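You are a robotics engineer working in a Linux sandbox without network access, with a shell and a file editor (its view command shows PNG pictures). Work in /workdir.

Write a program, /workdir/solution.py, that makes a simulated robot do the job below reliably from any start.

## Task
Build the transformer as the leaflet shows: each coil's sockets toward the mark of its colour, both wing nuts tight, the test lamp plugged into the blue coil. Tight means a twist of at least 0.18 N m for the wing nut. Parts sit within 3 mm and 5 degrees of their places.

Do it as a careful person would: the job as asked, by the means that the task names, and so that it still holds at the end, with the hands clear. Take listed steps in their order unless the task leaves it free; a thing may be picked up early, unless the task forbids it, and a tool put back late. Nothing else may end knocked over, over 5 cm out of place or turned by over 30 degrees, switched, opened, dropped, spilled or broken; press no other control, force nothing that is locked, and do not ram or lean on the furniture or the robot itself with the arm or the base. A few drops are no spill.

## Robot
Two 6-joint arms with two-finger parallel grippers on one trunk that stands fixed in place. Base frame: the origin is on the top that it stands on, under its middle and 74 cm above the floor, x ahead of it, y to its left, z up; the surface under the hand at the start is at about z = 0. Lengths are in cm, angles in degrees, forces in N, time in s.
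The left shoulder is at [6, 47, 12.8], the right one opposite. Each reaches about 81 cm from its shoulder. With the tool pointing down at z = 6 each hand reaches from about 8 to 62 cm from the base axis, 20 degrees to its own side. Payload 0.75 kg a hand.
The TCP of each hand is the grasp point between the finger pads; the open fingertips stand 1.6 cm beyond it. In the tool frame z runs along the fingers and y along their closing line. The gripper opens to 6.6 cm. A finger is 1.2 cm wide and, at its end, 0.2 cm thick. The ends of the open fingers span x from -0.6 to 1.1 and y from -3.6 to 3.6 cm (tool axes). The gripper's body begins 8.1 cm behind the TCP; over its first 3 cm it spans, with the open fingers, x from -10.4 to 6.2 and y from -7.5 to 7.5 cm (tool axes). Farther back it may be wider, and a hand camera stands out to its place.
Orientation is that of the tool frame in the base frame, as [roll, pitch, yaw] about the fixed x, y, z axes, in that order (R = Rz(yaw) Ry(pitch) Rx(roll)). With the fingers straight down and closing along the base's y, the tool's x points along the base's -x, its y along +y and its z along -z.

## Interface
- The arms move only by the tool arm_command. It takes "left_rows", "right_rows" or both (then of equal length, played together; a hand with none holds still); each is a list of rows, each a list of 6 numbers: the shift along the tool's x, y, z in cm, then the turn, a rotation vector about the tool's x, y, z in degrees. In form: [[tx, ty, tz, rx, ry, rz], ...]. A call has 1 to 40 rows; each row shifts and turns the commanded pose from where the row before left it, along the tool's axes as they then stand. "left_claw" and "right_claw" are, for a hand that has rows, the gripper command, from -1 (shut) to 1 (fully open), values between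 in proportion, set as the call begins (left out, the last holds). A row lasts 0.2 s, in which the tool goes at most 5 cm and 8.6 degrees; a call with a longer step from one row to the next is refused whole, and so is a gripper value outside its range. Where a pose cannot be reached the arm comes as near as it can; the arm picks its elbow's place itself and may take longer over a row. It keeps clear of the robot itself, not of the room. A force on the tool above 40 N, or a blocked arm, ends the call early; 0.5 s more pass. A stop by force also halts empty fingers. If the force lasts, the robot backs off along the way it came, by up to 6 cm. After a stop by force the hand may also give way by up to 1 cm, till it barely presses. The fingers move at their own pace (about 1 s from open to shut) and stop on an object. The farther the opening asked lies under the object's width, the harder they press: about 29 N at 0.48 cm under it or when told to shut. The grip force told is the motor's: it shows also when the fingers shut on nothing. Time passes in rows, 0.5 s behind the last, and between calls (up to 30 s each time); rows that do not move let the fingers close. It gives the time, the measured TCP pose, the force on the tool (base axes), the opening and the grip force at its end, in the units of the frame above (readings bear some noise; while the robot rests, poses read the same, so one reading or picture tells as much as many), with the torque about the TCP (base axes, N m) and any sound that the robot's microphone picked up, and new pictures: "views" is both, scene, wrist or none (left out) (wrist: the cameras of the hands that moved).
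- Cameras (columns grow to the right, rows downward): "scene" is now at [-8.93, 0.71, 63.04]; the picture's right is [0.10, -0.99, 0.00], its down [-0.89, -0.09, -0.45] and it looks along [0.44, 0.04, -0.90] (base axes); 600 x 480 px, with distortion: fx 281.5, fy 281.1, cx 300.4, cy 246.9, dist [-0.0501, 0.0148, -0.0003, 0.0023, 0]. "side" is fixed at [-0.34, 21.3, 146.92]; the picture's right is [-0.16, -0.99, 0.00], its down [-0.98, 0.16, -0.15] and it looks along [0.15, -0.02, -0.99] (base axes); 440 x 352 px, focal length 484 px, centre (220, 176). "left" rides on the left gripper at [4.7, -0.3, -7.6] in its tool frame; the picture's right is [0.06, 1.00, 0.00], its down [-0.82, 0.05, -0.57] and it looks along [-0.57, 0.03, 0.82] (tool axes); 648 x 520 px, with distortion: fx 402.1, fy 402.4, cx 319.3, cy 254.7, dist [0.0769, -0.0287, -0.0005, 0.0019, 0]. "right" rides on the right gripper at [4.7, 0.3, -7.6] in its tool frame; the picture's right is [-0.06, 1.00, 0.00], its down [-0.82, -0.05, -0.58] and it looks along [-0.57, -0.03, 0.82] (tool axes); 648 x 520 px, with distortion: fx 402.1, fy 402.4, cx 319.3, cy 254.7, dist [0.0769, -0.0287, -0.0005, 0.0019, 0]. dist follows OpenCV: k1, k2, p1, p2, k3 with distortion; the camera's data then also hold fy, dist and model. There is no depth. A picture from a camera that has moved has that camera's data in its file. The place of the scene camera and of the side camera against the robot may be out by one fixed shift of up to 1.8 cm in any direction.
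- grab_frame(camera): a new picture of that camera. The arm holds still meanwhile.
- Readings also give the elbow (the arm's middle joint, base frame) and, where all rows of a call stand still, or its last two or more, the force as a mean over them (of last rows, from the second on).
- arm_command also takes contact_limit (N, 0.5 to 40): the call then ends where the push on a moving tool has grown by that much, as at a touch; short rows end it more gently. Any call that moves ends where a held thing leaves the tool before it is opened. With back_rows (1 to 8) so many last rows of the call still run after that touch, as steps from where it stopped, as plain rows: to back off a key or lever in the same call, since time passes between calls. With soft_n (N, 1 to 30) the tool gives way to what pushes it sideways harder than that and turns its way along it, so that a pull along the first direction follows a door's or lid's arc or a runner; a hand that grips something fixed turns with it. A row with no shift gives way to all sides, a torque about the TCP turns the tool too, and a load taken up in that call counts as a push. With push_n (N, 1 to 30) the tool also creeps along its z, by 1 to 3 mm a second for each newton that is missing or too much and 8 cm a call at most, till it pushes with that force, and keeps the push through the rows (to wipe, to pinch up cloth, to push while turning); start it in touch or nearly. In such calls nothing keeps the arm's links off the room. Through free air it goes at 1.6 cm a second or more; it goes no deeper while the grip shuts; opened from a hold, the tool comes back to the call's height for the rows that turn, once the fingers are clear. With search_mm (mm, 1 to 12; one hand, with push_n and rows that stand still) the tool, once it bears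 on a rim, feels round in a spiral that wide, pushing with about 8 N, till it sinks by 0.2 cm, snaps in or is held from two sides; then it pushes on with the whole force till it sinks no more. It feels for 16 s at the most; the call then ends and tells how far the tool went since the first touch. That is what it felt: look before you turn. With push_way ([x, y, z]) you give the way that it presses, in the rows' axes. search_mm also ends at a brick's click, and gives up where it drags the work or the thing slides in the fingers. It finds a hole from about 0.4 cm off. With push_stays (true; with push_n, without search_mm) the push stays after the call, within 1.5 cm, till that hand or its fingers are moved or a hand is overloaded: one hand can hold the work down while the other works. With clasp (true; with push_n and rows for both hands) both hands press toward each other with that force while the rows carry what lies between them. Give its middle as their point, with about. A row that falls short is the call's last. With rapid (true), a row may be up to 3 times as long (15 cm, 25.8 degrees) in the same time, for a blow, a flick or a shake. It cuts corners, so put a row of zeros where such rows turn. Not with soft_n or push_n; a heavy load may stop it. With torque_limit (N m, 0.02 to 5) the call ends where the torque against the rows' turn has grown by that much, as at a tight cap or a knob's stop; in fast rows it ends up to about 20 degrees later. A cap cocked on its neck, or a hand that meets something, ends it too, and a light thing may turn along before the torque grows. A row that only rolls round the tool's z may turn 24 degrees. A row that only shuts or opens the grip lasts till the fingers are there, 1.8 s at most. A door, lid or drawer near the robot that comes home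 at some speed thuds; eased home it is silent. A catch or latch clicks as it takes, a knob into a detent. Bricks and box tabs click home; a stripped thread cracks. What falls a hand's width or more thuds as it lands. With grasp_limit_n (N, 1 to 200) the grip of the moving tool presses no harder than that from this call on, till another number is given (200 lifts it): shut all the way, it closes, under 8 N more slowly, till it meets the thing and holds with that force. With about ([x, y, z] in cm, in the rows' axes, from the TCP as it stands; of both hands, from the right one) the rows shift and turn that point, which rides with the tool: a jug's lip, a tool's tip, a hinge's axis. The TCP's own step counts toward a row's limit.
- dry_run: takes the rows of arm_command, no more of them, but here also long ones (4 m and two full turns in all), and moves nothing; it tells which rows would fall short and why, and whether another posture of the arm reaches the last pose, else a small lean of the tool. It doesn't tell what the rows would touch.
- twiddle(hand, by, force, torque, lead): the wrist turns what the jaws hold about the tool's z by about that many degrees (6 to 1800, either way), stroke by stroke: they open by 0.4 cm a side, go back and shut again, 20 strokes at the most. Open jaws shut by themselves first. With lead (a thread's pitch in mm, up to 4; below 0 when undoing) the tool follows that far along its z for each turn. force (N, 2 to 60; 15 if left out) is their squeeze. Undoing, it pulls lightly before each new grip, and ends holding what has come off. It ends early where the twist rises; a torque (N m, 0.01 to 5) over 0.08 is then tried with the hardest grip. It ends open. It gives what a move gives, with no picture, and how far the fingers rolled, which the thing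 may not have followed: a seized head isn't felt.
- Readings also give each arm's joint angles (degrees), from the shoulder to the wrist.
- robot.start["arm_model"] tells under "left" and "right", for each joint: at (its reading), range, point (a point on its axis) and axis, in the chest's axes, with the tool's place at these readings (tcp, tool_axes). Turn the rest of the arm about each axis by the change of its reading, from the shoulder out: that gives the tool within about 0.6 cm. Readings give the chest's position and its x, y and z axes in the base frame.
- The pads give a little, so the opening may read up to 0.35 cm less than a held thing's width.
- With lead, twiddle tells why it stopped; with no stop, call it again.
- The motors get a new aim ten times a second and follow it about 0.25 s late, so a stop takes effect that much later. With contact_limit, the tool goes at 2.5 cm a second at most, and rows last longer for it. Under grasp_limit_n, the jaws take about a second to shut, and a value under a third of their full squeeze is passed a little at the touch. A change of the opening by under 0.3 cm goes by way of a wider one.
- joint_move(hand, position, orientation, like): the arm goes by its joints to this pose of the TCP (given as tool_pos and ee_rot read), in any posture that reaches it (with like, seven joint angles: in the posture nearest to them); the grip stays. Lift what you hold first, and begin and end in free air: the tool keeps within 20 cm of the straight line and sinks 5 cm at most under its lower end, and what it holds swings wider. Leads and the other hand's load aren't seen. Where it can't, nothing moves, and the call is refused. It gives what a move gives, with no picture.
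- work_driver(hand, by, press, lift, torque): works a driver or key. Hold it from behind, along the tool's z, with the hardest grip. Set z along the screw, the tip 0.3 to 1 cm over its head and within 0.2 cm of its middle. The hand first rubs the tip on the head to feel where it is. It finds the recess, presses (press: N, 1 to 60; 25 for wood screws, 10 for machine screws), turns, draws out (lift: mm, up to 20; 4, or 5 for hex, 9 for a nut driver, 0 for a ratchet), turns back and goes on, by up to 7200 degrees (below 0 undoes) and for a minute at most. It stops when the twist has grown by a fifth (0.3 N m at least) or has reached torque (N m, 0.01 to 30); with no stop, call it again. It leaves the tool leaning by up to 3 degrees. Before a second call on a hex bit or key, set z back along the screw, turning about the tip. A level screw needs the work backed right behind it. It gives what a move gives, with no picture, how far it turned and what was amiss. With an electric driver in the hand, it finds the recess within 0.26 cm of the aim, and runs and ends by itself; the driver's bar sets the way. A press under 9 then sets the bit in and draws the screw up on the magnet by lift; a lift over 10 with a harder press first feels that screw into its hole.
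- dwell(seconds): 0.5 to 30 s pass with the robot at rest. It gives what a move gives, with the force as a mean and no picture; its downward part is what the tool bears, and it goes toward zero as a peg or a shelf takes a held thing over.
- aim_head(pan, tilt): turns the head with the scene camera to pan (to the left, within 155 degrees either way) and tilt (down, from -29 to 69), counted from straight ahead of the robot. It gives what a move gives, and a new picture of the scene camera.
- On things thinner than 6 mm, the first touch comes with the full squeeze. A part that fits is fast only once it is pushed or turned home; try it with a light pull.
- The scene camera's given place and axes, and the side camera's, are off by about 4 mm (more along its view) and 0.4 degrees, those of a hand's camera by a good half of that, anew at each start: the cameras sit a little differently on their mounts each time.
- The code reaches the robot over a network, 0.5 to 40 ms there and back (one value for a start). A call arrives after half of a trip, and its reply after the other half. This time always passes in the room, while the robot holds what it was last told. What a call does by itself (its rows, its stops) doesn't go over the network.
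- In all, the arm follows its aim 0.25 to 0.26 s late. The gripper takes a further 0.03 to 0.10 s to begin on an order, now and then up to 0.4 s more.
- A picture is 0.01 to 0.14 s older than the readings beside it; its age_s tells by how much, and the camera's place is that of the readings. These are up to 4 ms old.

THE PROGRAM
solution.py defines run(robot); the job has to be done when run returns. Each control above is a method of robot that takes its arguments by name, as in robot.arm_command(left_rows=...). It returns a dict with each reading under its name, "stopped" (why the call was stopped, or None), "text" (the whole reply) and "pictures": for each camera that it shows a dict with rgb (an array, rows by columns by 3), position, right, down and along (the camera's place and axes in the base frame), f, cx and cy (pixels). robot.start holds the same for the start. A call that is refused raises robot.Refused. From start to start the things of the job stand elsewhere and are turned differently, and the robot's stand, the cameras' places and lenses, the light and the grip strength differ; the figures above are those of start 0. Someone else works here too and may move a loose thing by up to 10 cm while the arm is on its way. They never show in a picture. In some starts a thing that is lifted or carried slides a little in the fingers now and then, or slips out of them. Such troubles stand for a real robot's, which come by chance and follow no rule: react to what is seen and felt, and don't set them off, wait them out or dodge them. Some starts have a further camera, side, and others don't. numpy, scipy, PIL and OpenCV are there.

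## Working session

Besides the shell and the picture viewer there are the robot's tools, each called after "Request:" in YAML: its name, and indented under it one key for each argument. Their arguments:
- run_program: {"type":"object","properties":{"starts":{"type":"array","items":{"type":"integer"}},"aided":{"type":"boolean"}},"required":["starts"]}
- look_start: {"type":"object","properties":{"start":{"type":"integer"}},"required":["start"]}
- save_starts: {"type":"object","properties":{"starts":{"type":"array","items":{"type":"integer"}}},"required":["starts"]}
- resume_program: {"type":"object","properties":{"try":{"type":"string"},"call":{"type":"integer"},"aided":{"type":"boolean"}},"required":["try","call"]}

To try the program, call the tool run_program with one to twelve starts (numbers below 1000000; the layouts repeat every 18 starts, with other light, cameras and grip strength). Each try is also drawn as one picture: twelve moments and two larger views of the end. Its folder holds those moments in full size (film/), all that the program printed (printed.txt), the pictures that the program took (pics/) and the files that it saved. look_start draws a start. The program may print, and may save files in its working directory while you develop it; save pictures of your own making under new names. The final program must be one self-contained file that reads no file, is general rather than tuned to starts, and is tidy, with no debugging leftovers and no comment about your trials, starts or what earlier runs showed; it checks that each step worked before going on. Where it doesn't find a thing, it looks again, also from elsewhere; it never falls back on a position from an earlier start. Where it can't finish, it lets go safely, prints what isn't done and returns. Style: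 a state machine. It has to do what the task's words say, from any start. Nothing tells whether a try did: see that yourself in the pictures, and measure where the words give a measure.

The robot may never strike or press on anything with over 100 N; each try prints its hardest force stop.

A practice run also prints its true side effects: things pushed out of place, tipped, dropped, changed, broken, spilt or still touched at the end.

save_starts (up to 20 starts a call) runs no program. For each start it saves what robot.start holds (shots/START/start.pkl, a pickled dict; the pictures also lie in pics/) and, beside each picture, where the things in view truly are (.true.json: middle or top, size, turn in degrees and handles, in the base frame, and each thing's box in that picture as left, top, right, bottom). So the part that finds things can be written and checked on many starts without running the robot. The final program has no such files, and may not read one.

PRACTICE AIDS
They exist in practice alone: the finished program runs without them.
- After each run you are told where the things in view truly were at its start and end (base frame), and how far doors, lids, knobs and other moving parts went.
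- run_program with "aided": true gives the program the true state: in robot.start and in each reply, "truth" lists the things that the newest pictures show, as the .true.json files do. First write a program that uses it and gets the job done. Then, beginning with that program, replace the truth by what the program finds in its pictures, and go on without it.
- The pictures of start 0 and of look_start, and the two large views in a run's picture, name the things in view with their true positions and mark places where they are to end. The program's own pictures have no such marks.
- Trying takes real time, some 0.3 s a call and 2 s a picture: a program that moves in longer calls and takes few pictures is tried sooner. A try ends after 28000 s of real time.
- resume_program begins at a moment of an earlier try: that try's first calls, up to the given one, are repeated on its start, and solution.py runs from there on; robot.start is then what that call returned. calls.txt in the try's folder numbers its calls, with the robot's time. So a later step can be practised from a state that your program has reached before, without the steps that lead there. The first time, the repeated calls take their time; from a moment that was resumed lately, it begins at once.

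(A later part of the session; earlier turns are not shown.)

```bash
cd /workdir; cat src/40_arm.py src/50_plan.py
```

```text
# ---------------------------------------------------------------------------------------------- arms

JOINTS = [0, 1, 3, 4, 5, 6]
FRICTION_LEAD = np.array([[0.09, 0.45, 0.2, 0.1, 0.1, 0.12], [-0.09, -0.7, -0.4, -0.1, -0.1, -0.12]])
LOADED = np.array([0, 1, 1, 0, 0, 0])
JOINT_SCATTER = 0.08
STILL = [0.0] * 6
FULL_OPENING = 6.6


def hand_pose(p, yaw, lean=(0, 0, 0)):
    return pose(p, rot(lean) @ rot(Z, yaw) @ DOWN)


class Arm:
    """One arm's kinematics, its last readings, and the pose that it is commanded to."""

    def __init__(self, hand, start):
        model, chest = start["arm_model"][hand], pose(start["chest position"], np.transpose(start["chest axes"]))
        self.hand, self.side = hand, 1 if hand == "left" else -1
        self.zero, self.limits = np.array(model["at"])[JOINTS], np.array(model["range"])[JOINTS].T
        self.points = apply(chest, model["point"])[JOINTS]
        self.axes = unit(np.array(model["axis"])[JOINTS]) @ chest[:3, :3].T
        self.tip = chest @ pose(model["tcp"], rot(rotvec(np.transpose(model["tool_axes"]))))
        self.read(start)
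        self.command, self.friction = self.reading, FRICTION_LEAD.copy()

    def read(self, reply):
        position, angles, joints, self.width, self.grip, force, moment = (reply[f"{self.hand}_{key}"] for key in (
            "tool_pos", "ee_rot", "joint angles", "grip_width", "grip_force", "contact_force", "moment"))
        self.reading = pose(position, Rotation.from_euler("xyz", angles, degrees=True).as_matrix())
        self.joints, self.force, self.moment = np.array(joints)[JOINTS], np.array(force), np.array(moment)
        self.jacobian = self.forward(self.joints)[1]

    def forward(self, joints):
        """The tool's pose and its step for a degree of each joint."""
        G, points, axes = np.eye(4), [], []
        for point, axis, angle in zip(self.points, self.axes, joints - self.zero):
            points.append(apply(G, point))
            axes.append(G[:3, :3] @ axis)
            R = rot(axis, angle)
            G = G @ pose(point - R @ point, R)
        T = G @ self.tip
        return T, np.r_[np.radians(np.cross(axes, T[:3, 3] - points)).T, np.transpose(axes)]

    def lean_and_yaw(self, T):
        """A tool's attitude, with the yaw counted in the range that the last joint can reach."""
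        axis = np.cross(-Z, T[:3, 2])
        lean = unit(axis) * np.degrees(np.arctan2(norm(axis), -T[2, 2]))
        outward = T[:2, 3] - self.points[0, :2]
        middle = np.degrees(np.arctan2(outward[1], outward[0]))
        return lean, middle + wrap(yaw_of(rot(-lean) @ T[:3, :3] @ DOWN) - middle)

    def reaches(self, T):
        """Whether the arm takes a pose with its joints well within their ranges."""
        outward = T[:2, 3] - self.points[0, :2]
        swing = -self.side * np.degrees(np.arctan2(outward[1], outward[0]))
        joints = np.array([swing, 10, 75, 0, 95, swing + self.side * self.lean_and_yaw(T)[1]])
        for _ in range(25):
            here, jacobian = self.forward(joints)
            step = np.linalg.solve(jacobian.T @ jacobian + 1e-4 * np.eye(6), jacobian.T @ gap(T, here))
            joints = joints + step * min(1, 30 / max(np.abs(step).max(), 1e-9))
            if np.abs(step).max() < 0.05:
                room = np.minimum(joints - self.limits[0], self.limits[1] - joints)
                return (room > [5, 5, 18, 5, 5, 8]).all() and joints[4] > 15
        return False

    def line(self, A, B, stride):
        """Poses from A (left out) to B, as far apart as a row may go."""
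        (lean0, yaw0), (lean1, yaw1) = self.lean_and_yaw(A), self.lean_and_yaw(B)
        turn = np.hypot(norm(lean1 - lean0), yaw1 - yaw0)
        count = int(max(norm(B[:3, 3] - A[:3, 3]) / stride, turn / 7.5)) + 1
        return [hand_pose(A[:3, 3] + t * (B[:3, 3] - A[:3, 3]), yaw0 + t * (yaw1 - yaw0), lean0 + t * (lean1 - lean0))
                for t in np.arange(1, count + 1) / count]

    def rows(self, poses):
        """The rows that take the command through these poses."""
        rows = []
        for B in poses:
            step = gap(B, self.command)
            rolling = norm(step[:3]) + norm(np.cross(step[3:], B[:3, 2])) < 1e-6
            count = int(max(norm(step[:3]) / 4.8, norm(step[3:]) / (23.5 if rolling else 8.4))) + 1
            for _ in range(count):
                rows.append((both(self.command).T @ step / count).tolist())
                self.command = nudged(self.command, step / count)
        return rows

    def roll_left(self):
        """How far the tool can still turn clockwise."""
        return self.limits[1, 5] + np.sign(self.jacobian[3:, 5] @ self.reading[:3, 2]) * -self.joints[5] - 6

    def twist(self):
        """The torque against a clockwise turn of the tool."""
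        return -self.moment @ self.reading[:3, 2]

    def lead(self):
        """By how much the command is ahead of each joint."""
        return np.linalg.solve(self.jacobian, gap(self.command, self.reading))

    def lead_for(self, motion, lead):
        """The leads that just overcome friction for joints that are to move, and leave the others at rest."""
        upper, lower = self.friction
        margin = np.minimum(0.3, (upper - lower) / 2)
        resting = np.clip(lead, lower + margin, upper - margin)
        return np.where(np.abs(motion) < 0.02, resting, np.where(motion > 0, upper, lower))

    def learn(self, asked, moved):
        """Corrects the leads at which the joints break loose, after a move in free air."""
        went = np.abs(moved) > 0.1
        rising = np.where(went, moved, asked) > 0
        surplus = self.lead() - np.where(rising, *self.friction)
        surplus *= np.where(went, 1, 1.5 * (surplus * asked > 0)) * (0.3 + 0.2 * LOADED)
        self.friction += np.where([rising, ~rising], 1, np.where(LOADED, 0.5 * went, 1)) * surplus
        excess = np.maximum(np.diff(self.friction, axis=0) - 0.7 * np.diff(FRICTION_LEAD, axis=0), 0)
        self.friction += excess * [[0.5], [-0.5]]


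class Trouble(Exception):
    """A step didn't work."""


class Stopped(Trouble):
    """A move ended early."""


class Lost(Trouble):
    """A thing isn't where it was thought to be."""

    def __init__(self, name, what):
        super().__init__(f"the {name} {what}")
        self.name = name


class Rig:
    """The robot as the job uses it. Poses are true ones, as the belief has them."""

    def __init__(self, robot):
        self.robot, self.heard = robot, ""
        self.arms = {hand: Arm(hand, robot.start) for hand in HANDS}
        views = {hand: View(hand, robot.start["pictures"][hand]) for hand in HANDS}
        self.belief = Belief(self.arms, {hand: inv(self.arms[hand].reading) @ views[hand].told for hand in HANDS})
        for hand in HANDS:
            self.belief.absorb(views[hand], [hand], 3)

    def call(self, control, **arguments):
        reply = getattr(self.robot, control)(**arguments)
        self.heard += str(reply.get("heard", ""))
        for hand, arm in self.arms.items():
            before = arm.reading
            arm.read(reply)
            self.belief.moved(hand, gap(arm.reading, before))
        return reply

    def picture(self, camera):
        view = View(camera, self.robot.grab_frame(camera=camera)["pictures"][camera])
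        if camera in HANDS:
            view.cover_fingers(self.belief.value[camera, "mount"], self.arms[camera].width)
        return view

    def send(self, hand, poses, pause=1, opening=None, **options):
        """Commands poses as the readings have them."""
        arm = self.arms[hand]
        if opening is not None:
            options[hand + "_claw"] = float(np.clip(2 * opening / FULL_OPENING - 1, -1, 1))
        rows = (arm.rows(poses) if poses else []) + [STILL] * pause
        for first in range(0, len(rows), 40):
            reply = self.call("arm_command", **{hand + "_rows": rows[first:first + 40]}, **options)
            if reply["stopped"] or "out of reach" in reply["text"]:
                arm.command = arm.reading
                raise Stopped(f"the {hand} arm was stopped: {reply['stopped'] or 'out of reach'}")

    def go(self, hand, *goals, stride=3.0, **options):
        """Moves through poses in free air, with the joints' friction allowed for."""
        arm, path, poses = self.arms[hand], [self.belief[hand]], []
        for goal in goals:
            path += arm.line(path[-1], goal, stride)
        joints, jacobian, lead = arm.joints, arm.jacobian, arm.lead()
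        for A, B in zip(path, path[1:]):
            motion = np.linalg.solve(jacobian.T @ jacobian + 1e-4 * np.eye(6), jacobian.T @ gap(B, A))
            joints = joints + motion
            jacobian, lead = arm.forward(joints)[1], arm.lead_for(motion, lead)
            poses.append(nudged(B, jacobian @ lead - self.belief.reading_error(hand, jacobian)))
        self.send(hand, poses, **options)
        arm.learn(0 * motion, motion * (np.abs(motion) > 0.25))

    def step(self, hand, goal, point, weights, free=True):
        """One short move of a point toward its goal. Joints that would add more scatter than help stay at rest."""
        arm, tool = self.arms[hand], self.belief[hand]
        measure = weights[:, None] * lever(point - tool[:3, 3])
        effect, error = measure @ arm.jacobian, measure @ gap(goal, tool)
        choices = []
        for used in itertools.product((0, 1), repeat=6):
            A = effect * used
            asked = np.linalg.solve(A.T @ A + 1e-4 * np.eye(6), A.T @ error)
            choices.append((norm(A @ asked - error) ** 2 + JOINT_SCATTER ** 2 * (A * A).sum(), asked))
        asked, before = min(choices, key=lambda choice: choice[0])[1], arm.reading
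        lead = arm.lead_for(asked, arm.lead())
        shares = np.linspace(0, 1, int(norm(arm.jacobian[:3] @ asked) / 0.6) + 2)[1:]
        self.send(hand, [nudged(before, arm.jacobian @ (lead + share * asked)) for share in shares])
        if free:
            arm.learn(asked, np.linalg.solve(arm.jacobian, gap(arm.reading, before)))
        return asked.any()

    def miss(self, hand, goal, point, weights):
        tool = self.belief[hand]
        return norm(weights * (lever(point - tool[:3, 3]) @ gap(goal, tool)))

    def settle(self, hand, goal, point, weights, tolerance, tries=6):
        for _ in range(tries):
            if self.miss(hand, goal, point, weights) < tolerance or not self.step(hand, goal, point, weights):
                break

    def roll(self, hand, degrees, stride, **options):
        """Turns the tool about its own axis, clockwise as seen from the wrist."""
        shares = np.linspace(0, 1, int(abs(degrees) / stride) + 2)[1:]
        self.send(hand, [self.arms[hand].command @ turned(share * degrees) for share in shares], **options)

    def ease(self, hand):
        """Takes off a push that would move the hand once the fingers let go."""
        arm = self.arms[hand]
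        resting = arm.lead_for(np.zeros(6), arm.lead())
        if np.abs(resting - arm.lead()).max() > 0.4:
            self.send(hand, [nudged(arm.reading, arm.jacobian @ resting)])

    def grip(self, hand, opening):
        self.send(hand, [], pause=2 + int(abs(opening - self.arms[hand].width) / 3), opening=opening)
# ------------------------------------------------------------------------------------------ planning

Handle = collections.namedtuple("Handle", "centre axis width bite cost")
Seat = collections.namedtuple("Seat", "base place entry")
Grasp = collections.namedtuple("Grasp", "hand handle tool pickup opening seat")
FINGERTIPS, WRIST, REACH = 1.62, 20.0, 59.0
TRUNK = np.array([[[-6.0, -6, 0], [6, 6, 60]]])
UPRIGHT_ENOUGH = -0.56
EASY, DEAD_END = 3, 12
COST = operator.itemgetter(0)

WINGS, HUB = Handle([0, 0, 1.15], Y, 3.4, 0.8, 0), Handle([0, 0, 0.6], X, 1.5, 0.25, 1)
HANDLES = {"core": [Handle([0, k * LIMB, 5.1], Y, 2.0, 1.0, 0) for k in (1, -1)],
           "coil": [Handle([0, 0, 3.2], axis, 5.2, 1.0, 0) for axis in (X, Y)],
           "yoke": [Handle([0, y, 1], axis, 2.0, 0.65, abs(y) / 2) for axis in (X, Z) for y in (0, 2, -2, 3.8, -3.8)],
           "bar": [Handle([0, y, 0.4], X, 2.0, 0.3, abs(y) / 2) for y in (0, 2.5, -2.5, 5, -5)],
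           "nut": [WINGS, HUB],
           "lamp": [Handle([0, 0, 0.95], Y, 3.6, 0.6, 0), Handle([0, 0, 0.95], X, 1.66, 0.6, 0)]}

# How the fingers may come round a handle: their spare opening, their slant toward one side, the cost.
ENTRIES = ((1.6, 0, 0), (1.0, 0, 0.3), (0.6, 0, 1), (1.2, 15, 1.2), (1.2, -15, 1.2), (1.6, 27, 2), (1.6, -27, 2))


def screwed(name, seat):
    return name in NUTS and seat.base == "stand"


def plugged(seat):
    return seat.base == "blue coil"


def suits(name, grasp):
    """Whether a grasp is upright enough for what is to be done at its seat."""
    if screwed(name, grasp.seat):
        return grasp.handle is WINGS and tilt_of(grasp.pickup) > 179
    return tilt_of(grasp.tool) > 159 or not plugged(grasp.seat)


def variants(name, seat, step=45):
    """A seat in all the turns in which the thing may sit in it."""
    yaws = range(0, 180, step) if screwed(name, seat) else (0, 180) if SHAPES[name].symmetric else (0,)
    return [seat._replace(place=seat.place @ turned(yaw)) for yaw in yaws]


class Planner:
    """Chooses grasps and paths that are in reach and clear of the things."""

    def __init__(self, rig):
        self.arms, self.belief = rig.arms, rig.belief

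    def goal(self, seat):
        return self.belief[seat.base] @ seat.place

    def clearance(self, boxes, T, skip=()):
        """How far boxes at a pose are from the lying things and the robot's trunk."""
        corners = apply(T, boxes[:, CORNERS, range(3)].reshape(-1, 3))
        lo, hi, least = corners.min(0) - 4, corners.max(0) + 4, distance(TRUNK, corners)
        for name in self.belief.known - {"board", *skip, *self.belief.holder}:
            shape, B = SHAPES[name], self.belief[name]
            points = apply(B, shape.frame)
            if (points.min(0) < hi).all() and (points.max(0) > lo).all():
                least = min(least, distance(boxes, apply(inv(T), points)),
                            distance(shape.boxes, apply(inv(B), corners)))
        return least

    def room(self, boxes, T, skip=()):
        """The same with the board and the table."""
        lowest = apply(T, boxes[:, CORNERS, range(3)])[..., 2].min()
        return min(self.clearance(boxes, T, skip), lowest - self.ground(T[:3, 3]))

    def ground(self, point):
        """The level of the board, or beside it of the table."""
        board = self.belief["board"]
        on_board = (np.abs(apply(inv(board), point))[:2] < SHAPES["board"].hi[:2] + 1).all()
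        return board[2, 3] - (0 if on_board else BOARD_TOP)

    def stretch(self, hand, T):
        """The distance of the wrist from the shoulder."""
        return norm(T[:3, 3] - WRIST * T[:3, 2] - self.arms[hand].points[1])

    def in_reach(self, hand, T):
        """A pose leaned toward the shoulder as far as the arm needs."""
        axis = unit(np.cross(T[:3, 3] - self.arms[hand].points[1], Z))
        for _ in range(30):
            if self.stretch(hand, T) < REACH - 1:
                break
            T = nudged(T, np.r_[0, 0, 0, 2 * axis])
        return T

    def strain(self, hand, T, lift):
        """The cost of holding the tool at a pose and lifting it from there."""
        lean, stretch = 180 - tilt_of(T), self.stretch(hand, raised(T, lift))
        return lean / 60 + max(stretch - 54, 0) ** 2 / 20 if lean < 56 and stretch < REACH else np.inf

    def crowding(self, name, T, opening):
        """The cost of what is near the hand at a pose."""
        room = self.room(hand_boxes(opening), T, [name])
        return 6 * max(0.25 - room, 0) if room > -0.1 else np.inf

    def best_entry(self, name, here, grasp, entries):
        """The cost and the grasp for the best way round a handle. Wings roll away under a steep slant."""
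        best, centre = (np.inf, grasp), pose(apply(inv(grasp.tool), grasp.handle.centre))
        for spare, slant, cost in entries:
            if cost < best[0] and (grasp.handle is not WINGS or abs(slant) < 20):
                pickup = grasp.tool @ centre @ pose(R=rot(X, slant)) @ inv(centre)
                opening = min(grasp.handle.width + spare, FULL_OPENING)
                cost += self.crowding(name, here @ pickup, opening)
                best = min(best, (cost, grasp._replace(pickup=pickup, opening=opening)), key=COST)
        return best

    def pickups(self, name, here, entries):
        """The grasps, with their costs and still without a seat, that take a thing up from a pose."""
        found = []
        for handle, lean, way in itertools.product(HANDLES[kind_of(name)], range(-180, 180, 10), (1, -1)):
            closing, along = way * handle.axis, rot(handle.axis, lean) @ (X if handle.axis is Z else -Z)
            for share in (1, 0.7, 0.3) if (here[:3, :3] @ along)[2] < UPRIGHT_ENOUGH else ():
                tool = pose(handle.centre + along * (share * handle.bite - FINGERTIPS),
                            np.array([np.cross(closing, along), closing, along]).T)
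                cost, grasp = self.best_entry(name, here, Grasp(None, handle, tool, tool, None, None), entries)
                found += [(cost + handle.cost + 1.5 * (1 - share) + self.strain(hand, here @ grasp.pickup, 2),
                           grasp._replace(hand=hand)) for hand in HANDS]
                if cost == 0:
                    break
        return [(cost, grasp) for cost, grasp in found if cost < np.inf]

    def best_grasp(self, name, here, pickups, seats):
        """The cost and the grasp that best takes a thing from a pose to one of the seats."""
        found, best = [], (np.inf, None)
        for seat, goal in ((seat, self.goal(seat)) for seat in seats):
            for cost, grasp in pickups:
                grasp, end = grasp._replace(seat=seat), goal @ grasp.tool
                if end[2, 2] < UPRIGHT_ENOUGH and suits(name, grasp):
                    facing = end[:2, 0] @ unit(self.arms[grasp.hand].points[0, :2] - goal[:2, 3])
                    found.append((cost + self.strain(grasp.hand, end, seat.entry + 1) - 0.3 * facing, grasp, end))
        for cost, grasp, end in sorted(found, key=COST):
            if cost < best[0]:
                cost += self.crowding(name, end, grasp.handle.width + 0.3)
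            if cost < best[0] and all(self.arms[grasp.hand].reaches(T) for T in (here @ grasp.pickup, end)):
                best = cost, grasp
        return best

    def spots(self, name, toward):
        """Lists of free places for leaving a thing on its way toward a point, one list for each attitude."""
        shape, board, here = SHAPES[name], self.belief["board"], self.belief[name][:3, 3]
        if name == "lamp" and "lamp holder" in self.belief.known:
            yield [Seat("lamp holder", pose(), PIN_LENGTH)]
        for attitude in attitudes(name):
            yaws = range(0, 180 if shape.symmetric and tilt_of(attitude) < 1 else 360, 45)
            places = [pose([x, y, 0], rot(Z, yaw)) @ attitude
                      for x in np.arange(-10, 11, 2.5) for y in np.arange(-25, 26, 2.5) for yaw in yaws]
            places.sort(key=lambda T: norm(apply(board, T[:3, 3]) - [here, toward]).sum())
            free = (Seat("board", place, 0.5) for place in places
                    if (np.abs(apply(place, shape.frame))[:, :2] < SHAPES["board"].hi[:2] - 1).all()
                    and self.clearance(shape.boxes, board @ place, [name]) > 2.5)
            yield list(itertools.islice(free, 0, 180, 3))

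    def next_grasp(self, name, seat):
        """The grasp that takes a thing to its seat, or else to a place and an attitude that are nearer to that."""
        here, goals = self.belief[name], variants(name, seat)
        pickups = self.pickups(name, here, ENTRIES)
        best = self.best_grasp(name, here, pickups, goals)
        for spots in self.spots(name, self.goal(seat)[:3, 3]) if pickups and best[0] > EASY else ():
            for spot, there in ((spot, self.goal(spot)) for spot in spots):
                cost, grasp = self.best_grasp(name, here, pickups, variants(name, spot))
                if cost + 2 < best[0]:
                    onward = self.best_grasp(name, there, self.pickups(name, there, ENTRIES[:1]), goals)[0]
                    best = min(best, (cost + 2 + min(onward, DEAD_END), grasp), key=COST)
            if best[1]:
                break
            goals = [turn for spot in spots[::4] for turn in variants(name, spot)] + goals
        if not best[1]:
            raise Lost(name, "seems to lie where no grasp takes it to its place")
        return best[1]

    def nearest_spot(self, name, grasp):
        """A place for leaving a held thing."""
        def cost(seat):
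            T = self.goal(seat) @ inv(self.belief.value[name])
            if not self.arms[grasp.hand].reaches(T):
                return np.inf
            swing = abs(gap(T, self.belief[grasp.hand])[5])
            return self.strain(grasp.hand, T, 2) + self.crowding(name, T, grasp.handle.width + 1) + swing / 180

        for spots in self.spots(name, self.belief[name][:3, 3]):
            seat = min((turn for spot in spots for turn in variants(name, spot)), key=cost, default=None)
            if seat and cost(seat) < np.inf:
                return seat
        raise Trouble(f"there is no place to leave the {name}")

    def viewpoint(self, point, away):
        """A hand, and its pose, whose camera looks at a point from about that far off, past the things."""
        around, found = point + np.array([X, -X, Y, -Y]) * 1.5, []
        for hand, yaw, more in itertools.product(HANDS, range(0, 360, 30), (0, 4, 8)):
            mount, upright = self.belief.value[hand, "mount"], hand_pose(point, yaw)
            T = self.in_reach(hand, shifted(upright, point - apply(upright @ mount, (away + more) * Z)))
            if self.room(hand_boxes(FULL_OPENING), T) > 2 and self.arms[hand].reaches(T):
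                hiding = sum(hidden(SHAPES[name].boxes, apply(inv(self.belief[name]), (T @ mount)[:3, 3]),
                                    apply(inv(self.belief[name]), around)).sum() for name in self.belief.known)
                swing = abs(gap(T, self.belief[hand])[5])
                found.append((hiding + more / 8 + 3 * self.strain(hand, T, 0) + swing / 360, hand, T))
        if not found:
            raise Trouble("no hand gets near enough for a closer look")
        return min(found, key=COST)[1:]

    def route(self, hand, goal, width):
        """Poses that rise, pass over the things and come down on a goal."""
        arm, start, belief = self.arms[hand], self.belief[hand], self.belief
        bodies = [(hand_boxes(width), np.eye(4))]
        bodies += [(SHAPES[name].boxes, belief.value[name]) for name, by in belief.holder.items() if by == hand]
        line, rises = [start] + arm.line(start, goal, 1.5), []
        for T in line:
            rise = 0.0
            while rise < 18 and min(self.room(boxes, self.in_reach(hand, raised(T, rise)) @ B)
                                    for boxes, B in bodies) < 1.3:
                rise += 0.75
            rises.append(rise)
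        if max(rises) == 0:
            return [goal]
        rises = np.array([max(rises[max(i - 1, 0):i + 2]) for i in range(len(line))])
        ridge = [0]
        while ridge[-1] < len(line) - 1:
            slopes = (rises[ridge[-1] + 1:] - rises[ridge[-1]]) / np.arange(1, len(line) - ridge[-1])
            ridge.append(len(line) - 1 - slopes[::-1].argmax())
        return [self.in_reach(hand, raised(line[i], rises[i])) for i in ridge] + [goal]
```

```bash
cd /workdir; cat src/60_hand.py
```

```text
# ------------------------------------------------------------------------------------------ handling

SEATED = 0.2
BUMP, FIRST_TWIST, SNAG, TIGHT = 16, 0.14, 0.2, 0.42
REGRIP_OPENING = 4.8
FEELS = 0.12 * np.array([[0, 0], [0, 0], [1, 0], [-1, 0], [0, 1], [0, -1], [2, 0], [-2, 0]])


def entered(name):
    """The level over its seat at which a part has gone in; nuts and lamp are then still to be fastened."""
    return 0.85 if name in NUTS else 0.6 if name == "lamp" else SEATED


class Handler:
    """Picks things up, sets them in, screws them on and lets go of them."""

    def __init__(self, rig):
        self.rig, self.arms, self.belief, self.planner = rig, rig.arms, rig.belief, Planner(rig)

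    def travel(self, hand, goal, opening=None):
        opening = None if hand in self.belief.holder.values() else opening
        width = max(self.arms[hand].width, opening or 0)
        self.rig.go(hand, *self.planner.route(hand, goal, width), opening=opening)

    def rise(self, hand, height):
        tool = self.belief[hand]
        self.rig.go(hand, raised(tool, min(height, 2.5)), self.planner.in_reach(hand, raised(tool, height)), stride=1.2)

    def sight(self, hand, name, shift, turn, least=FOUND):
        """Looks at a thing that may have shifted and turned by so much. What shows of it has to fit."""
        self.belief.loosen(name, spread(shift, turn))
        fits = self.belief.observe(self.rig.picture(hand), [name])
        if name in fits and fits[name][0] < least:
            raise Lost(name, "isn't where it was")

    def approach(self, name, grasp):
        """Brings the open fingers round a thing. One that has fallen over shows less well and may lie aslant."""
        rig, belief, hand = self.rig, self.belief, grasp.hand
        slant, least = (0.1, FOUND) if tilt_of(belief[name]) < 5 else (3, FOUND - 0.08)
        self.travel(hand, self.planner.in_reach(hand, raised(belief[name] @ grasp.pickup, 5)), FULL_OPENING)
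        self.sight(hand, name, [0.3, 0.3, 0.02], [slant, slant, 3], least)
        rig.go(hand, raised(belief[name] @ grasp.pickup, 2.7), stride=1.2, opening=grasp.opening)
        self.sight(hand, name, [0.1, 0.1, 0.01], [0.1, 0.1, 1], least - 0.08)
        rig.go(hand, raised(belief[name] @ grasp.pickup, 0.5), stride=0.5, contact_limit=BUMP)
        self.sight(hand, name, [0.1, 0.1, 0.01], [0.1, 0.1, 1], 0)

    def take(self, name, grasp, tolerance=0.13):
        """Shuts the fingers on a thing, which lines it up with them."""
        belief, hand, handle = self.belief, grasp.hand, grasp.handle
        goal = belief[name] @ grasp.pickup
        self.rig.settle(hand, goal, goal[:3, 3], spread([0.7, 0.7, 1], 0.04), tolerance)
        self.rig.grip(hand, 0)
        self.rig.heard = ""
        if not self.gripped(grasp):
            raise Lost(name, "wasn't caught by the fingers")
        belief.attach(name, hand)
        slant = norm(gap(grasp.pickup, grasp.tool)[3:])
        belief.loosen(name, spread([0.08, 0.4, 0.05 + slant / 80], [4 + slant, 1, 6]))
        held, change = belief.entry(name)
        axis, offset = held[:3, :3] @ handle.axis, held[:3, :3] @ handle.centre
        swing = np.degrees(np.cross(axis, np.sign(axis[1]) * Y))
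        belief.tell((lever(offset) @ change)[[1, 3, 5]], [-held[1, 3] - offset[1], swing[0], swing[2]],
                    [0.04, 0.7 + slant, 0.7])

    def gripped(self, grasp):
        return -0.4 < self.arms[grasp.hand].width - grasp.handle.width < 0.15

    def check_hold(self, name, grasp, shift=0.03, turn=0.4):
        """Looks how a thing sits in the fingers. Tells whether the picture shows the work well, too."""
        view = self.rig.picture(grasp.hand)
        fits = self.belief.follow(view, name, shift, turn)
        DEBUG("held", {k: np.round(v, 2) for k, v in fits.items()})
        fit, weight = pooled(self.belief.observe(view), self.belief.work())
        if not (seen(name, fits) and self.gripped(grasp)):
            raise Trouble(f"the {name} has slipped")
        return fit > FOUND + 0.05 and weight > 40

    def check_from_afar(self, name, grasp):
        """Looks at the work and a held thing with the other two cameras."""
        shown = False
        for camera in ("scene", OTHER[grasp.hand]):
            view = self.rig.picture(camera)
            shown |= seen("stand", self.belief.observe(view))
            DEBUG("before", self.belief.relative(name, grasp.seat.base), self.belief.doubt(name, grasp.seat.base)[:3])
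            fits = self.belief.absorb(view, [name], 3)
            DEBUG("afar", np.round(pooled(fits, [name]), 2), self.belief.relative(name, grasp.seat.base), self.belief.doubt(name, grasp.seat.base)[:3])
        if not shown:
            raise Lost("stand", "isn't where it was")

    def level(self, name, seat):
        return self.belief[name][2, 3] - self.planner.goal(seat)[2, 3]

    def aim(self, name, seat, height):
        """For a held thing at a height over a seat: the tool's pose, the point that counts, the errors' weights."""
        place, swing = raised(self.planner.goal(seat), height), 0.015 * SHAPES[name].radius
        return place @ inv(self.belief.value[name]), place[:3, 3], spread([1, 1, 0.35], [max(swing, 0.04), 0.04, swing])

    def lower(self, name, seat, to, stride, pushes):
        """Lowers a held thing step by step, pushing a little harder where it sticks. Tells whether it got there."""
        stalls = 0
        while (before := self.level(name, seat)) > to and stalls < pushes and "snap" not in self.rig.heard:
            height = max(before - stride, to - 0.2) - 0.4 * stalls
            self.rig.step(self.belief.holder[name], *self.aim(name, seat, height), free=False)
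            stalls = stalls + 1 if before - self.level(name, seat) < 0.08 else 0
            DEBUG("level", inv(self.planner.goal(seat)) @ self.belief[name])
        return before <= to

    def put_down(self, name, grasp):
        """Stands a held thing on the board."""
        hand, seat = grasp.hand, grasp.seat
        self.travel(hand, self.planner.in_reach(hand, self.aim(name, seat, 2.5)[0]))
        self.belief.follow(view := self.rig.picture(hand), name, 0.08, 1.5)
        self.belief.observe(view)
        self.rig.go(hand, self.aim(name, seat, 0.8)[0], stride=0.7)
        self.lower(name, seat, -0.15, 0.5, 1)

    def set_in(self, name, grasp):
        """Brings a held thing over its seat and lowers it, feeling whether it goes in."""
        rig, hand, seat = self.rig, grasp.hand, grasp.seat
        self.travel(hand, self.planner.in_reach(hand, self.aim(name, seat, seat.entry + 2)[0]))
        if not self.check_hold(name, grasp, 0.08, 1.5):
            self.check_from_afar(name, grasp)
        axes, height = rot(Z, yaw_of(self.belief.relative(hand, seat.base) @ pose(R=DOWN)))[:, :2], seat.entry
        for feel in FEELS:
            tried = seat._replace(place=shifted(seat.place, axes @ feel))
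            rig.go(hand, self.aim(name, tried, height + 0.6)[0], stride=0.7)
            rig.settle(hand, *self.aim(name, tried, height + 0.3), 0.1, 4)
            self.check_hold(name, grasp)
            rig.settle(hand, *self.aim(name, tried, height + 0.25), 0.05)
            DEBUG("hover", inv(self.planner.goal(seat)) @ self.belief[name], self.belief.doubt(name, seat.base))
            if self.lower(name, tried, seat.entry - 0.35, 0.35, 2):
                self.lower(name, seat, 0.03, 0.6, 1 if name in NUTS else 2)
            self.belief.jostled(seat.base)
            self.check_hold(name, grasp, 0.05, 1)
            DEBUG("end", inv(self.planner.goal(seat)) @ self.belief[name])
            if self.level(name, seat) < entered(name):
                return
            self.check_from_afar(name, grasp)
            height = max(self.level(name, seat), seat.entry)
        raise Trouble(f"the {name} doesn't go in")

    def push_home(self, name, grasp):
        """Pushes a plug in until it snaps or goes no deeper."""
        self.lower(name, grasp.seat, -1, 0.3, 5)
        self.belief.jostled(grasp.seat.base)
        self.check_hold(name, grasp, 0.05, 1)
        if "snap" not in self.rig.heard and self.level(name, grasp.seat) > SEATED:
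            raise Trouble(f"the {name} doesn't go home")

    def square_up(self, name, grasp, seat):
        """Steers the part that a held plug sits in square onto its own seat, from which the push may have turned it."""
        part, square = grasp.seat.base, Seat(seat.base, seat.place @ grasp.seat.place, 0)
        for _ in range(3):
            DEBUG("square", inv(self.planner.goal(seat)) @ self.belief[part], inv(self.planner.goal(square)) @ self.belief[name])
            if abs(yaw_of(inv(self.planner.goal(seat)) @ self.belief[part])) < 2:
                break
            self.rig.settle(grasp.hand, *self.aim(name, square, self.level(name, square)), 0.06, 2)
            self.belief.jostled(part)
            self.check_hold(name, grasp, 0.05, 1)

    def let_go(self, name, grasp):
        """Opens the fingers and draws them off."""
        self.rig.ease(grasp.hand)
        self.belief.detach(name)
        self.rig.grip(grasp.hand, min(grasp.handle.width + 0.7, FULL_OPENING))
        self.rise(grasp.hand, 5.5)
        self.rig.grip(grasp.hand, FULL_OPENING)

    def sight_on_stud(self, name, grasp):
        """Looks at a nut on its stud, which may have turned any way."""
        belief, view = self.belief, self.rig.picture(grasp.hand)
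        level = np.clip(self.level(name, grasp.seat), 0, entered(name))
        belief.cov = belief.cov + belief.sway(0.02, 0.2)
        belief.observe(view, [name])
        guesses = [("stand", raised(seat.place, level), spread([0.05, 0.05, 0.12], [0.7, 0.7, 6]))
                   for seat in variants(name, grasp.seat, 12)]
        if not belief.discover([view], name, guesses):
            raise Lost(name, "isn't on its stud")
        DEBUG("nut", belief.relative(name, "stand"), belief.relative(grasp.hand, name))

    def stroke(self, name, grasp):
        """Gives a held nut up to half a turn. Tells whether it met resistance."""
        try:
            self.rig.roll(grasp.hand, min(180, self.arms[grasp.hand].roll_left()), 12, torque_limit=FIRST_TWIST)
        except Stopped:
            return True
        return False

    def regrip(self, name, grasp, degrees):
        """Lets go of a nut on its stud, turns the hand by so much and takes the nut anew."""
        rig, belief, hand = self.rig, self.belief, grasp.hand
        rig.ease(hand)
        belief.detach(name)
        rig.grip(hand, REGRIP_OPENING)
        over_bar = belief[hand][2, 3] - FINGERTIPS - self.planner.goal(grasp.seat)[2, 3]
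        if over_bar < 0.3:
            rig.settle(hand, raised(belief[hand], 0.55 - over_bar), belief[hand][:3, 3], spread(1, 0.04), 0.15)
        rig.roll(hand, degrees, 23, torque_limit=SNAG)
        self.sight_on_stud(name, grasp)
        miss = gap(belief[name] @ grasp.pickup, belief[hand])
        if norm(miss[:2]) > 0.8:
            raise Trouble(f"the hand has strayed from the {name}")
        if abs(miss[5]) > 90:
            belief.value[name] = belief.value[name] @ turned(180)
        self.take(name, grasp, 0.2)

    def tighten(self, name, grasp):
        """Takes a nut by its hub, where the fingers can't slip past its wings, and twists it tight."""
        arm, across = self.arms[grasp.hand], turned(90) @ grasp.tool
        hub = grasp._replace(handle=HUB, tool=across, pickup=across)
        self.regrip(name, hub, -90 if arm.roll_left() < 200 else 90)
        if self.level(name, grasp.seat) > SEATED:
            raise Trouble(f"the {name} binds before it is down")
        while arm.twist() < TIGHT:
            if arm.roll_left() < 5 or not self.gripped(hub):
                raise Trouble(f"the {name} doesn't come tight")
            self.rig.roll(grasp.hand, 5, 5, pause=2)
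```

```bash
cd /workdir; cat src/70_job.py
```

```text
# ----------------------------------------------------------------------------------------------- job

ORDER = ("core", "red coil", "blue coil", "yoke", "clamp bar", *NUTS, "lamp")
FASTENED = (*NUTS, "lamp")
WORK_AREA = np.array([[10, -35], [55, 35]])
HEAD_AIMS = [(0, 58), (20, 52), (-20, 52), (0, 66), (0, 45)]
ASIDE = np.array([30, 32, 26])
LOOKOUTS = [(-1.5, 27, 23), (-11, 25, 22), (9, 25, 22), (-2, 16, 24), (-11, 14, 22), (7, 14, 22), (-2, 36, 24)]
WAITING = (-1.5, 35, 23)
FALL_RANGE, CLOSE_RANGE = 12, 7
ROUND_ABOUT = [np.zeros(2)] + [radius * rot(Z, angle)[:2, 0] for radius in (10, 19) for angle in range(0, 360, 60)]
MOST_TROUBLES, MOST_PICKS, MOST_STROKES = 10, 12, 24


class Job:
    """The state machine. Each state is a method that gives the next state."""

    def __init__(self, robot):
        self.rig = Rig(robot)
        self.handler = Handler(self.rig)
        self.robot, self.belief, self.planner = robot, self.rig.belief, self.handler.planner
        self.name, self.grasp, self.red_side, self.located = ORDER[0], None, None, False
        self.built, self.studs, self.lost_at, self.misses = {}, {}, {}, 0
        self.picks, self.troubles = collections.Counter(), collections.Counter()

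    def run(self, state):
        while state:
            try:
                DEBUG(self.hook(state))
                state = state()
            except (Trouble, self.robot.Refused) as trouble:
                print(f"Trouble at the {self.name}: {trouble}.")
                if isinstance(trouble, Lost) and trouble.name == "stand":
                    self.located = False
                elif isinstance(trouble, Lost):
                    self.belief.note_ghost(trouble.name)
                    self.drop(trouble.name)
                self.troubles[self.name] += 1
                state = self.recover if self.troubles[self.name] <= MOST_TROUBLES else self.give_up

    # Helpers

    def drop(self, name):
        """Gives up what was known of a thing's place."""
        self.belief.forget(name)
        self.built.pop(name, None)
        self.lost_at.setdefault(name, self.belief[name][:2, 3])

    def seat(self, name):
        """Where a part belongs."""
        if name == "core":
            return Seat("stand", pose(), 2.0)
        if name.endswith("coil"):
            upon = turned(180 * round(yaw_of(self.belief.relative("core", "stand")) / 180))
            return Seat("core", upon @ pose([0, LIMB * self.red_side * (1 if name == "red coil" else -1), 2]), 4.6)
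        if name == "yoke":
            return Seat("core", pose(CORE_HEIGHT * Z), 0.6)
        if name == "clamp bar":
            return Seat("stand", pose(BAR_LEVEL * Z), STUD_TOP - BAR_LEVEL)
        if name == "lamp":
            return Seat("blue coil", pose(SOCKETS), PIN_LENGTH)
        level = BAR_LEVEL + BAR_THICKNESS
        return Seat("stand", pose([0, POST * self.studs[name], level]), STUD_TOP - level)

    def offset(self, name):
        return inv(self.planner.goal(self.seat(name))) @ self.belief[name]

    def in_place(self, name):
        """Whether a part sits in its seat, though it may still have to be fastened."""
        T = self.offset(name)
        yaw = 0 if name in NUTS else wrap(yaw_of(T), 180 if SHAPES[name].symmetric else 360)
        return norm(T[:2, 3]) < 0.3 and abs(T[2, 3]) < entered(name) + 0.1 and max(tilt_of(T), abs(yaw)) < 5

    def share_studs(self):
        """Gives each nut the stud on its side."""
        sides = [self.belief.relative(name, "stand")[1, 3] if name in self.belief.known else 0 for name in NUTS]
        self.studs = dict(zip(NUTS, (1, -1) if sides[0] > sides[1] else (-1, 1)))

    def station(self, hand, place):
        """Takes a hand over its end of the board, looking along it."""
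        board, side = self.belief["board"], self.rig.arms[hand].side
        yaw = wrap(yaw_of(board), 180)
        goal = hand_pose(board[:3, 3] + rot(Z, yaw) @ (np.array(place) * [1, side, 1]), yaw - 90 * side)
        if norm(gap(goal, self.belief[hand]) * spread(1, 0.1)) > 2:
            self.handler.travel(hand, self.planner.in_reach(hand, goal), FULL_OPENING)

    def guesses(self, name):
        """The ways in which a part that has been handled may sit in its seat."""
        if not self.picks[name] or self.seat(name).base not in self.belief.known:
            return []
        return [(seat.base, raised(seat.place, level), spread([0.05, 0.05, 0.15], [1, 1, 5]))
                for seat in variants(name, self.seat(name), 12) for level in ((0.1, 0.45) if name in NUTS else (0,))]

    def area(self, name, margin):
        """The corners of the ground that a thing covers."""
        points = apply(self.belief[name], SHAPES[name].frame)[:, :2]
        return np.array([points.min(0) - margin, points.max(0) + margin])

    def laid_out(self, name):
        """The ways in which a part stands on the board or on its fixture, each with the area where it may."""
        heights = [-SHAPES[FIXTURES[name]].lo[2]] if name in FIXTURES else []
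        return [(pose((self.belief["board"][2, 3] + height) * Z), self.area("board", 2))
                for height in heights + [0] * (name != "lamp")]

    def fallen(self, name, point, reach):
        """The ways in which a part may have come to lie near a point, each with the area where it may."""
        belief, board, near = self.belief, self.area("board", 0), point + np.array([[-reach], [reach]])
        grounds = [(belief["board"][2, 3], board), (belief["stand"][2, 3], self.area("stand", 0))]
        for other in self.built if SHAPES[name].radius > 3 else ():
            grounds.append((belief[other][2, 3] + SHAPES[other].hi[2], self.area(other, 1)))
        for end, axis in itertools.product((0, 1), repeat=2):
            beside = self.area("board", 8)
            beside[1 - end, axis] = board[end, axis]
            grounds.append((belief["board"][2, 3] - BOARD_TOP, beside))
        rests = [(raised(T, level), area) for level, area in grounds for T in attitudes(name)]
        if (fixture := FIXTURES.get(name)) in belief.known:
            rests.insert(0, (pose(belief[fixture][2, 3] * Z), self.area(fixture, 2)))
        return [(rest, np.clip(near, *area)) for rest, area in rests]

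    def read_marks(self, views):
        """Which of the stand's marks is the red one."""
        lead = 0
        for view, side in itertools.product(views, (1, -1)):
            points = MARK * [1, side, 1] + np.outer(np.linspace(-2.2, 2.2, 9), Y)
            points = apply(inv(self.belief.camera(view)[0]) @ self.belief["stand"], points)
            for pixel in view.pixel(points[view.shows(points)]):
                lead += side * (view.colour(pixel[None], [RED], 2) - view.colour(pixel[None], [BLUE], 2))
        return np.sign(lead) if abs(lead) > 3 else None

    def look_over(self, lookout):
        """Takes pictures of the board from both ends and from the head, and drops what they don't show."""
        for hand in HANDS:
            self.station(hand, lookout)
        views, support = [self.rig.picture(camera) for camera in (*HANDS, "scene")], collections.Counter()
        for view in views[::-1]:
            for name, (fit, weight) in self.belief.observe(view).items():
                support[name] += (fit - FOUND + 0.1) * weight / SHAPES[name].weight
        DEBUG("support", {k: round(float(v), 2) for k, v in support.items()}, self.hook(views))
        if support["stand"] < 0:
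            raise Lost("stand", "isn't where it was")
        for name in PARTS:
            if support[name] < -0.1:
                self.drop(name)
        return views

    def look_for(self, name, views):
        """Gives the evidence for a part. One that lies raised and untouched also shows where its fixture is."""
        belief, rests, astray = self.belief, self.laid_out(name), name == self.name and name in self.lost_at
        if astray:
            rests += self.fallen(name, self.lost_at[name], FALL_RANGE * (1 + self.misses % 2))
        evidence = belief.discover(views, name, self.guesses(name), rests, astray)
        if evidence and name in FIXTURES and not self.picks[name] and belief.relative(name, "board")[2, 3] > 0.5:
            belief.mount(FIXTURES[name], name, pose(), spread([0.1, 0.1, 0.02], [0.1, 0.1, 1.5]))
        return evidence

    def look_closely(self, point, guesses=()):
        """Looks for the next part round a point, from near by. Tells whether it is found."""
        belief, name = self.belief, self.name
        hand, T = self.planner.viewpoint(point, 17 + 1.5 * SHAPES[name].radius)
        self.station(OTHER[hand], WAITING)
        self.handler.travel(hand, T, FULL_OPENING)
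        belief.forget(name)
        belief.observe(view := self.rig.picture(hand))
        DEBUG("closely", point, self.hook([view]))
        rests = self.fallen(name, point[:2], CLOSE_RANGE)
        return belief.discover([view], name, [*guesses, *self.guesses(name)], rests, may_lean=True)

    def free_hand(self):
        """Opens the working hand and draws it off."""
        if self.name in self.belief.holder:
            self.drop(self.name)
        if self.grasp and self.belief[self.grasp.hand][2, 3] < WAITING[2] - 3:
            hand = self.grasp.hand
            self.rig.ease(hand)
            self.rig.grip(hand, np.clip(self.grasp.handle.width + 1, self.rig.arms[hand].width, FULL_OPENING))
            self.handler.rise(hand, 5)

    def carries(self):
        """Whether the working hand holds a part that isn't in its seat."""
        return self.name in self.belief.holder and self.handler.gripped(self.grasp) and not self.in_place(self.name)

    def back_off(self):
        """Lifts a held part clear of its seat."""
        seat = self.grasp.seat
        if norm(gap(self.belief[self.name], self.planner.goal(seat))[:2]) < 1:
            self.handler.rise(self.grasp.hand, 1.5 + max(seat.entry - self.handler.level(self.name, seat), 0))

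    def divert(self):
        """Sends a held part to a place near by instead of its seat."""
        self.back_off()
        self.grasp = self.grasp._replace(seat=self.planner.nearest_spot(self.name, self.grasp))

    def fastening(self):
        """The state that fastens the held part in the place that it is taken to, if it needs one."""
        if screwed(self.name, self.grasp.seat):
            return self.screw
        return self.plug if plugged(self.grasp.seat) else None

    # States

    def locate(self):
        """Finds the stand and the board with the head's camera."""
        belief = self.belief
        for hand, arm in self.rig.arms.items():
            self.handler.travel(hand, hand_pose(ASIDE * [1, arm.side, 1], -45 * arm.side), FULL_OPENING)
        for pan, tilt in HEAD_AIMS:
            self.rig.call("aim_head", pan=pan, tilt=tilt)
            belief.loosen("scene", spread(0.2, 0.3))
            views = [self.rig.picture("scene")]
            if not belief.discover(views, "stand", (), [(pose(PLATE_TOP * Z), WORK_AREA)]):
                continue
            for name, place in self.built.items():
                belief.mount(name, "stand", place, spread(0.03, 0.2))
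            rests = [(pose(BOARD_TOP * Z), self.area("stand", 2))]
            if "board" in belief.known or belief.discover(views, "board", (), rests):
                self.located = True
                return self.survey
        raise Trouble("the stand and its board aren't to be seen")

    def survey(self):
        """Looks for the parts, each time from another place while the next one isn't found."""
        views = self.look_over(LOOKOUTS[self.misses % len(LOOKOUTS)])
        self.red_side = self.red_side or self.read_marks(views)
        evidence = {name: self.look_for(name, views) for name in PARTS if name not in self.belief.known}
        doubtful = self.name in self.lost_at and evidence.get(self.name, CERTAIN) < CERTAIN
        return self.examine if doubtful else self.resume

    def examine(self):
        """Looks closely where a part that has gone astray seems to be, then round where it was lost."""
        belief, name = self.belief, self.name
        if name in belief.known:
            guess = "stand", belief.relative(name, "stand"), spread([0.3, 0.3, 0.08], 5)
            if self.look_closely(apply(belief[name], SHAPES[name].middle), [guess]):
                return self.resume
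            belief.note_ghost(name)
        point = np.clip(self.lost_at[name] + ROUND_ABOUT[self.misses], *self.area("board", 3))
        self.look_closely(np.r_[point, PLATE_TOP])
        return self.resume

    def resume(self):
        """Goes on with the job if the marks and the next part have been found, or else with the search."""
        if self.red_side and self.name in self.belief.known:
            return self.carry if self.belief.holder else self.choose
        self.misses += 1
        if self.misses < len(ROUND_ABOUT):
            return self.survey
        print(f"The {self.name if self.red_side else 'red mark'} isn't to be seen.")
        return self.give_up

    def choose(self):
        """Takes the leaflet's first step that isn't done, and plans its grasp."""
        todo = [name for name in ORDER if name not in self.built]
        if not todo:
            return self.inspect
        name = self.name = todo[0]
        if name not in self.belief.known:
            return self.survey
        if name in NUTS and not self.studs:
            self.share_studs()
        if self.in_place(name) and name not in FASTENED:
            return self.confirm
        if self.picks[name] == MOST_PICKS:
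            return self.give_up
        self.grasp = self.planner.next_grasp(name, self.seat(name))
        DEBUG("grasp", self.grasp.hand, self.grasp.pickup, self.grasp.opening, self.grasp.seat.base, self.grasp.seat.place)
        return self.pick

    def pick(self):
        name, grasp = self.name, self.grasp
        self.station(OTHER[grasp.hand], WAITING)
        self.handler.approach(name, grasp)
        self.picks[name] += 1
        self.handler.take(name, grasp)
        self.lost_at.pop(name, None)
        self.misses = 0
        if self.in_place(name) and self.fastening():
            return self.fastening()
        self.handler.rise(grasp.hand, 2.5)
        self.handler.check_hold(name, grasp, 0.1, 2)
        return self.carry

    def carry(self):
        return self.put_down if self.grasp.seat.base == "board" else self.place

    def put_down(self):
        self.handler.put_down(self.name, self.grasp)
        return self.release

    def place(self):
        self.handler.set_in(self.name, self.grasp)
        return self.fastening() or self.release

    def release(self):
        self.handler.let_go(self.name, self.grasp)
        self.handler.sight(self.grasp.hand, self.name, 0.08, 1.5)
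        DEBUG("released", self.offset(self.name))
        return self.choose

    def screw(self):
        for _ in range(MOST_STROKES):
            if self.handler.stroke(self.name, self.grasp):
                return self.tighten
            self.handler.regrip(self.name, self.grasp, -180)
        raise Trouble(f"the {self.name} doesn't run down")

    def tighten(self):
        self.handler.tighten(self.name, self.grasp)
        self.handler.let_go(self.name, self.grasp)
        self.handler.sight_on_stud(self.name, self.grasp)
        return self.confirm

    def plug(self):
        self.handler.push_home(self.name, self.grasp)
        self.handler.square_up(self.name, self.grasp, self.seat(self.grasp.seat.base))
        self.handler.let_go(self.name, self.grasp)
        self.handler.sight(self.grasp.hand, self.name, 0.08, 1.5)
        return self.confirm if self.in_place(self.name) else self.choose

    def confirm(self):
        """Notes a part as built in, resting flat on its seat."""
        name, seat, T = self.name, self.seat(self.name), self.offset(self.name)
        flat, change = self.belief.between(self.belief.thing(seat.base), self.belief.thing(name))
        self.belief.loosen(name, spread([0, 0, 0.2], [2, 2, 0]))
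        error = gap(seat.place @ turned(yaw_of(T)), flat)
        self.belief.tell(change[2:5], error[2:5], [0.02, 0.15, 0.15])
        self.built[name] = self.belief.relative(name, "stand")
        return self.choose

    def recover(self):
        """Gets the hands clear. A held part is left near by, unless the stand has to be found first."""
        if not self.carries():
            self.free_hand()
        elif self.located:
            self.divert()
            return self.carry
        else:
            self.back_off()
        return self.survey if self.located else self.locate

    def inspect(self):
        """Looks the finished work over with the hands clear."""
        self.look_over(LOOKOUTS[0])
        return self.finish if len(self.built) == len(ORDER) else self.choose

    def finish(self):
        print("The transformer is built.")

    def give_up(self):
        with contextlib.suppress(Trouble, self.robot.Refused):
            if self.carries():
                self.divert()
                self.carry()()
        with contextlib.suppress(Trouble, self.robot.Refused):
            self.free_hand()
        print("Not done:", ", ".join(name for name in ORDER if name not in self.built))


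def run(robot):
    job = Job(robot)
    job.run(job.locate)
```

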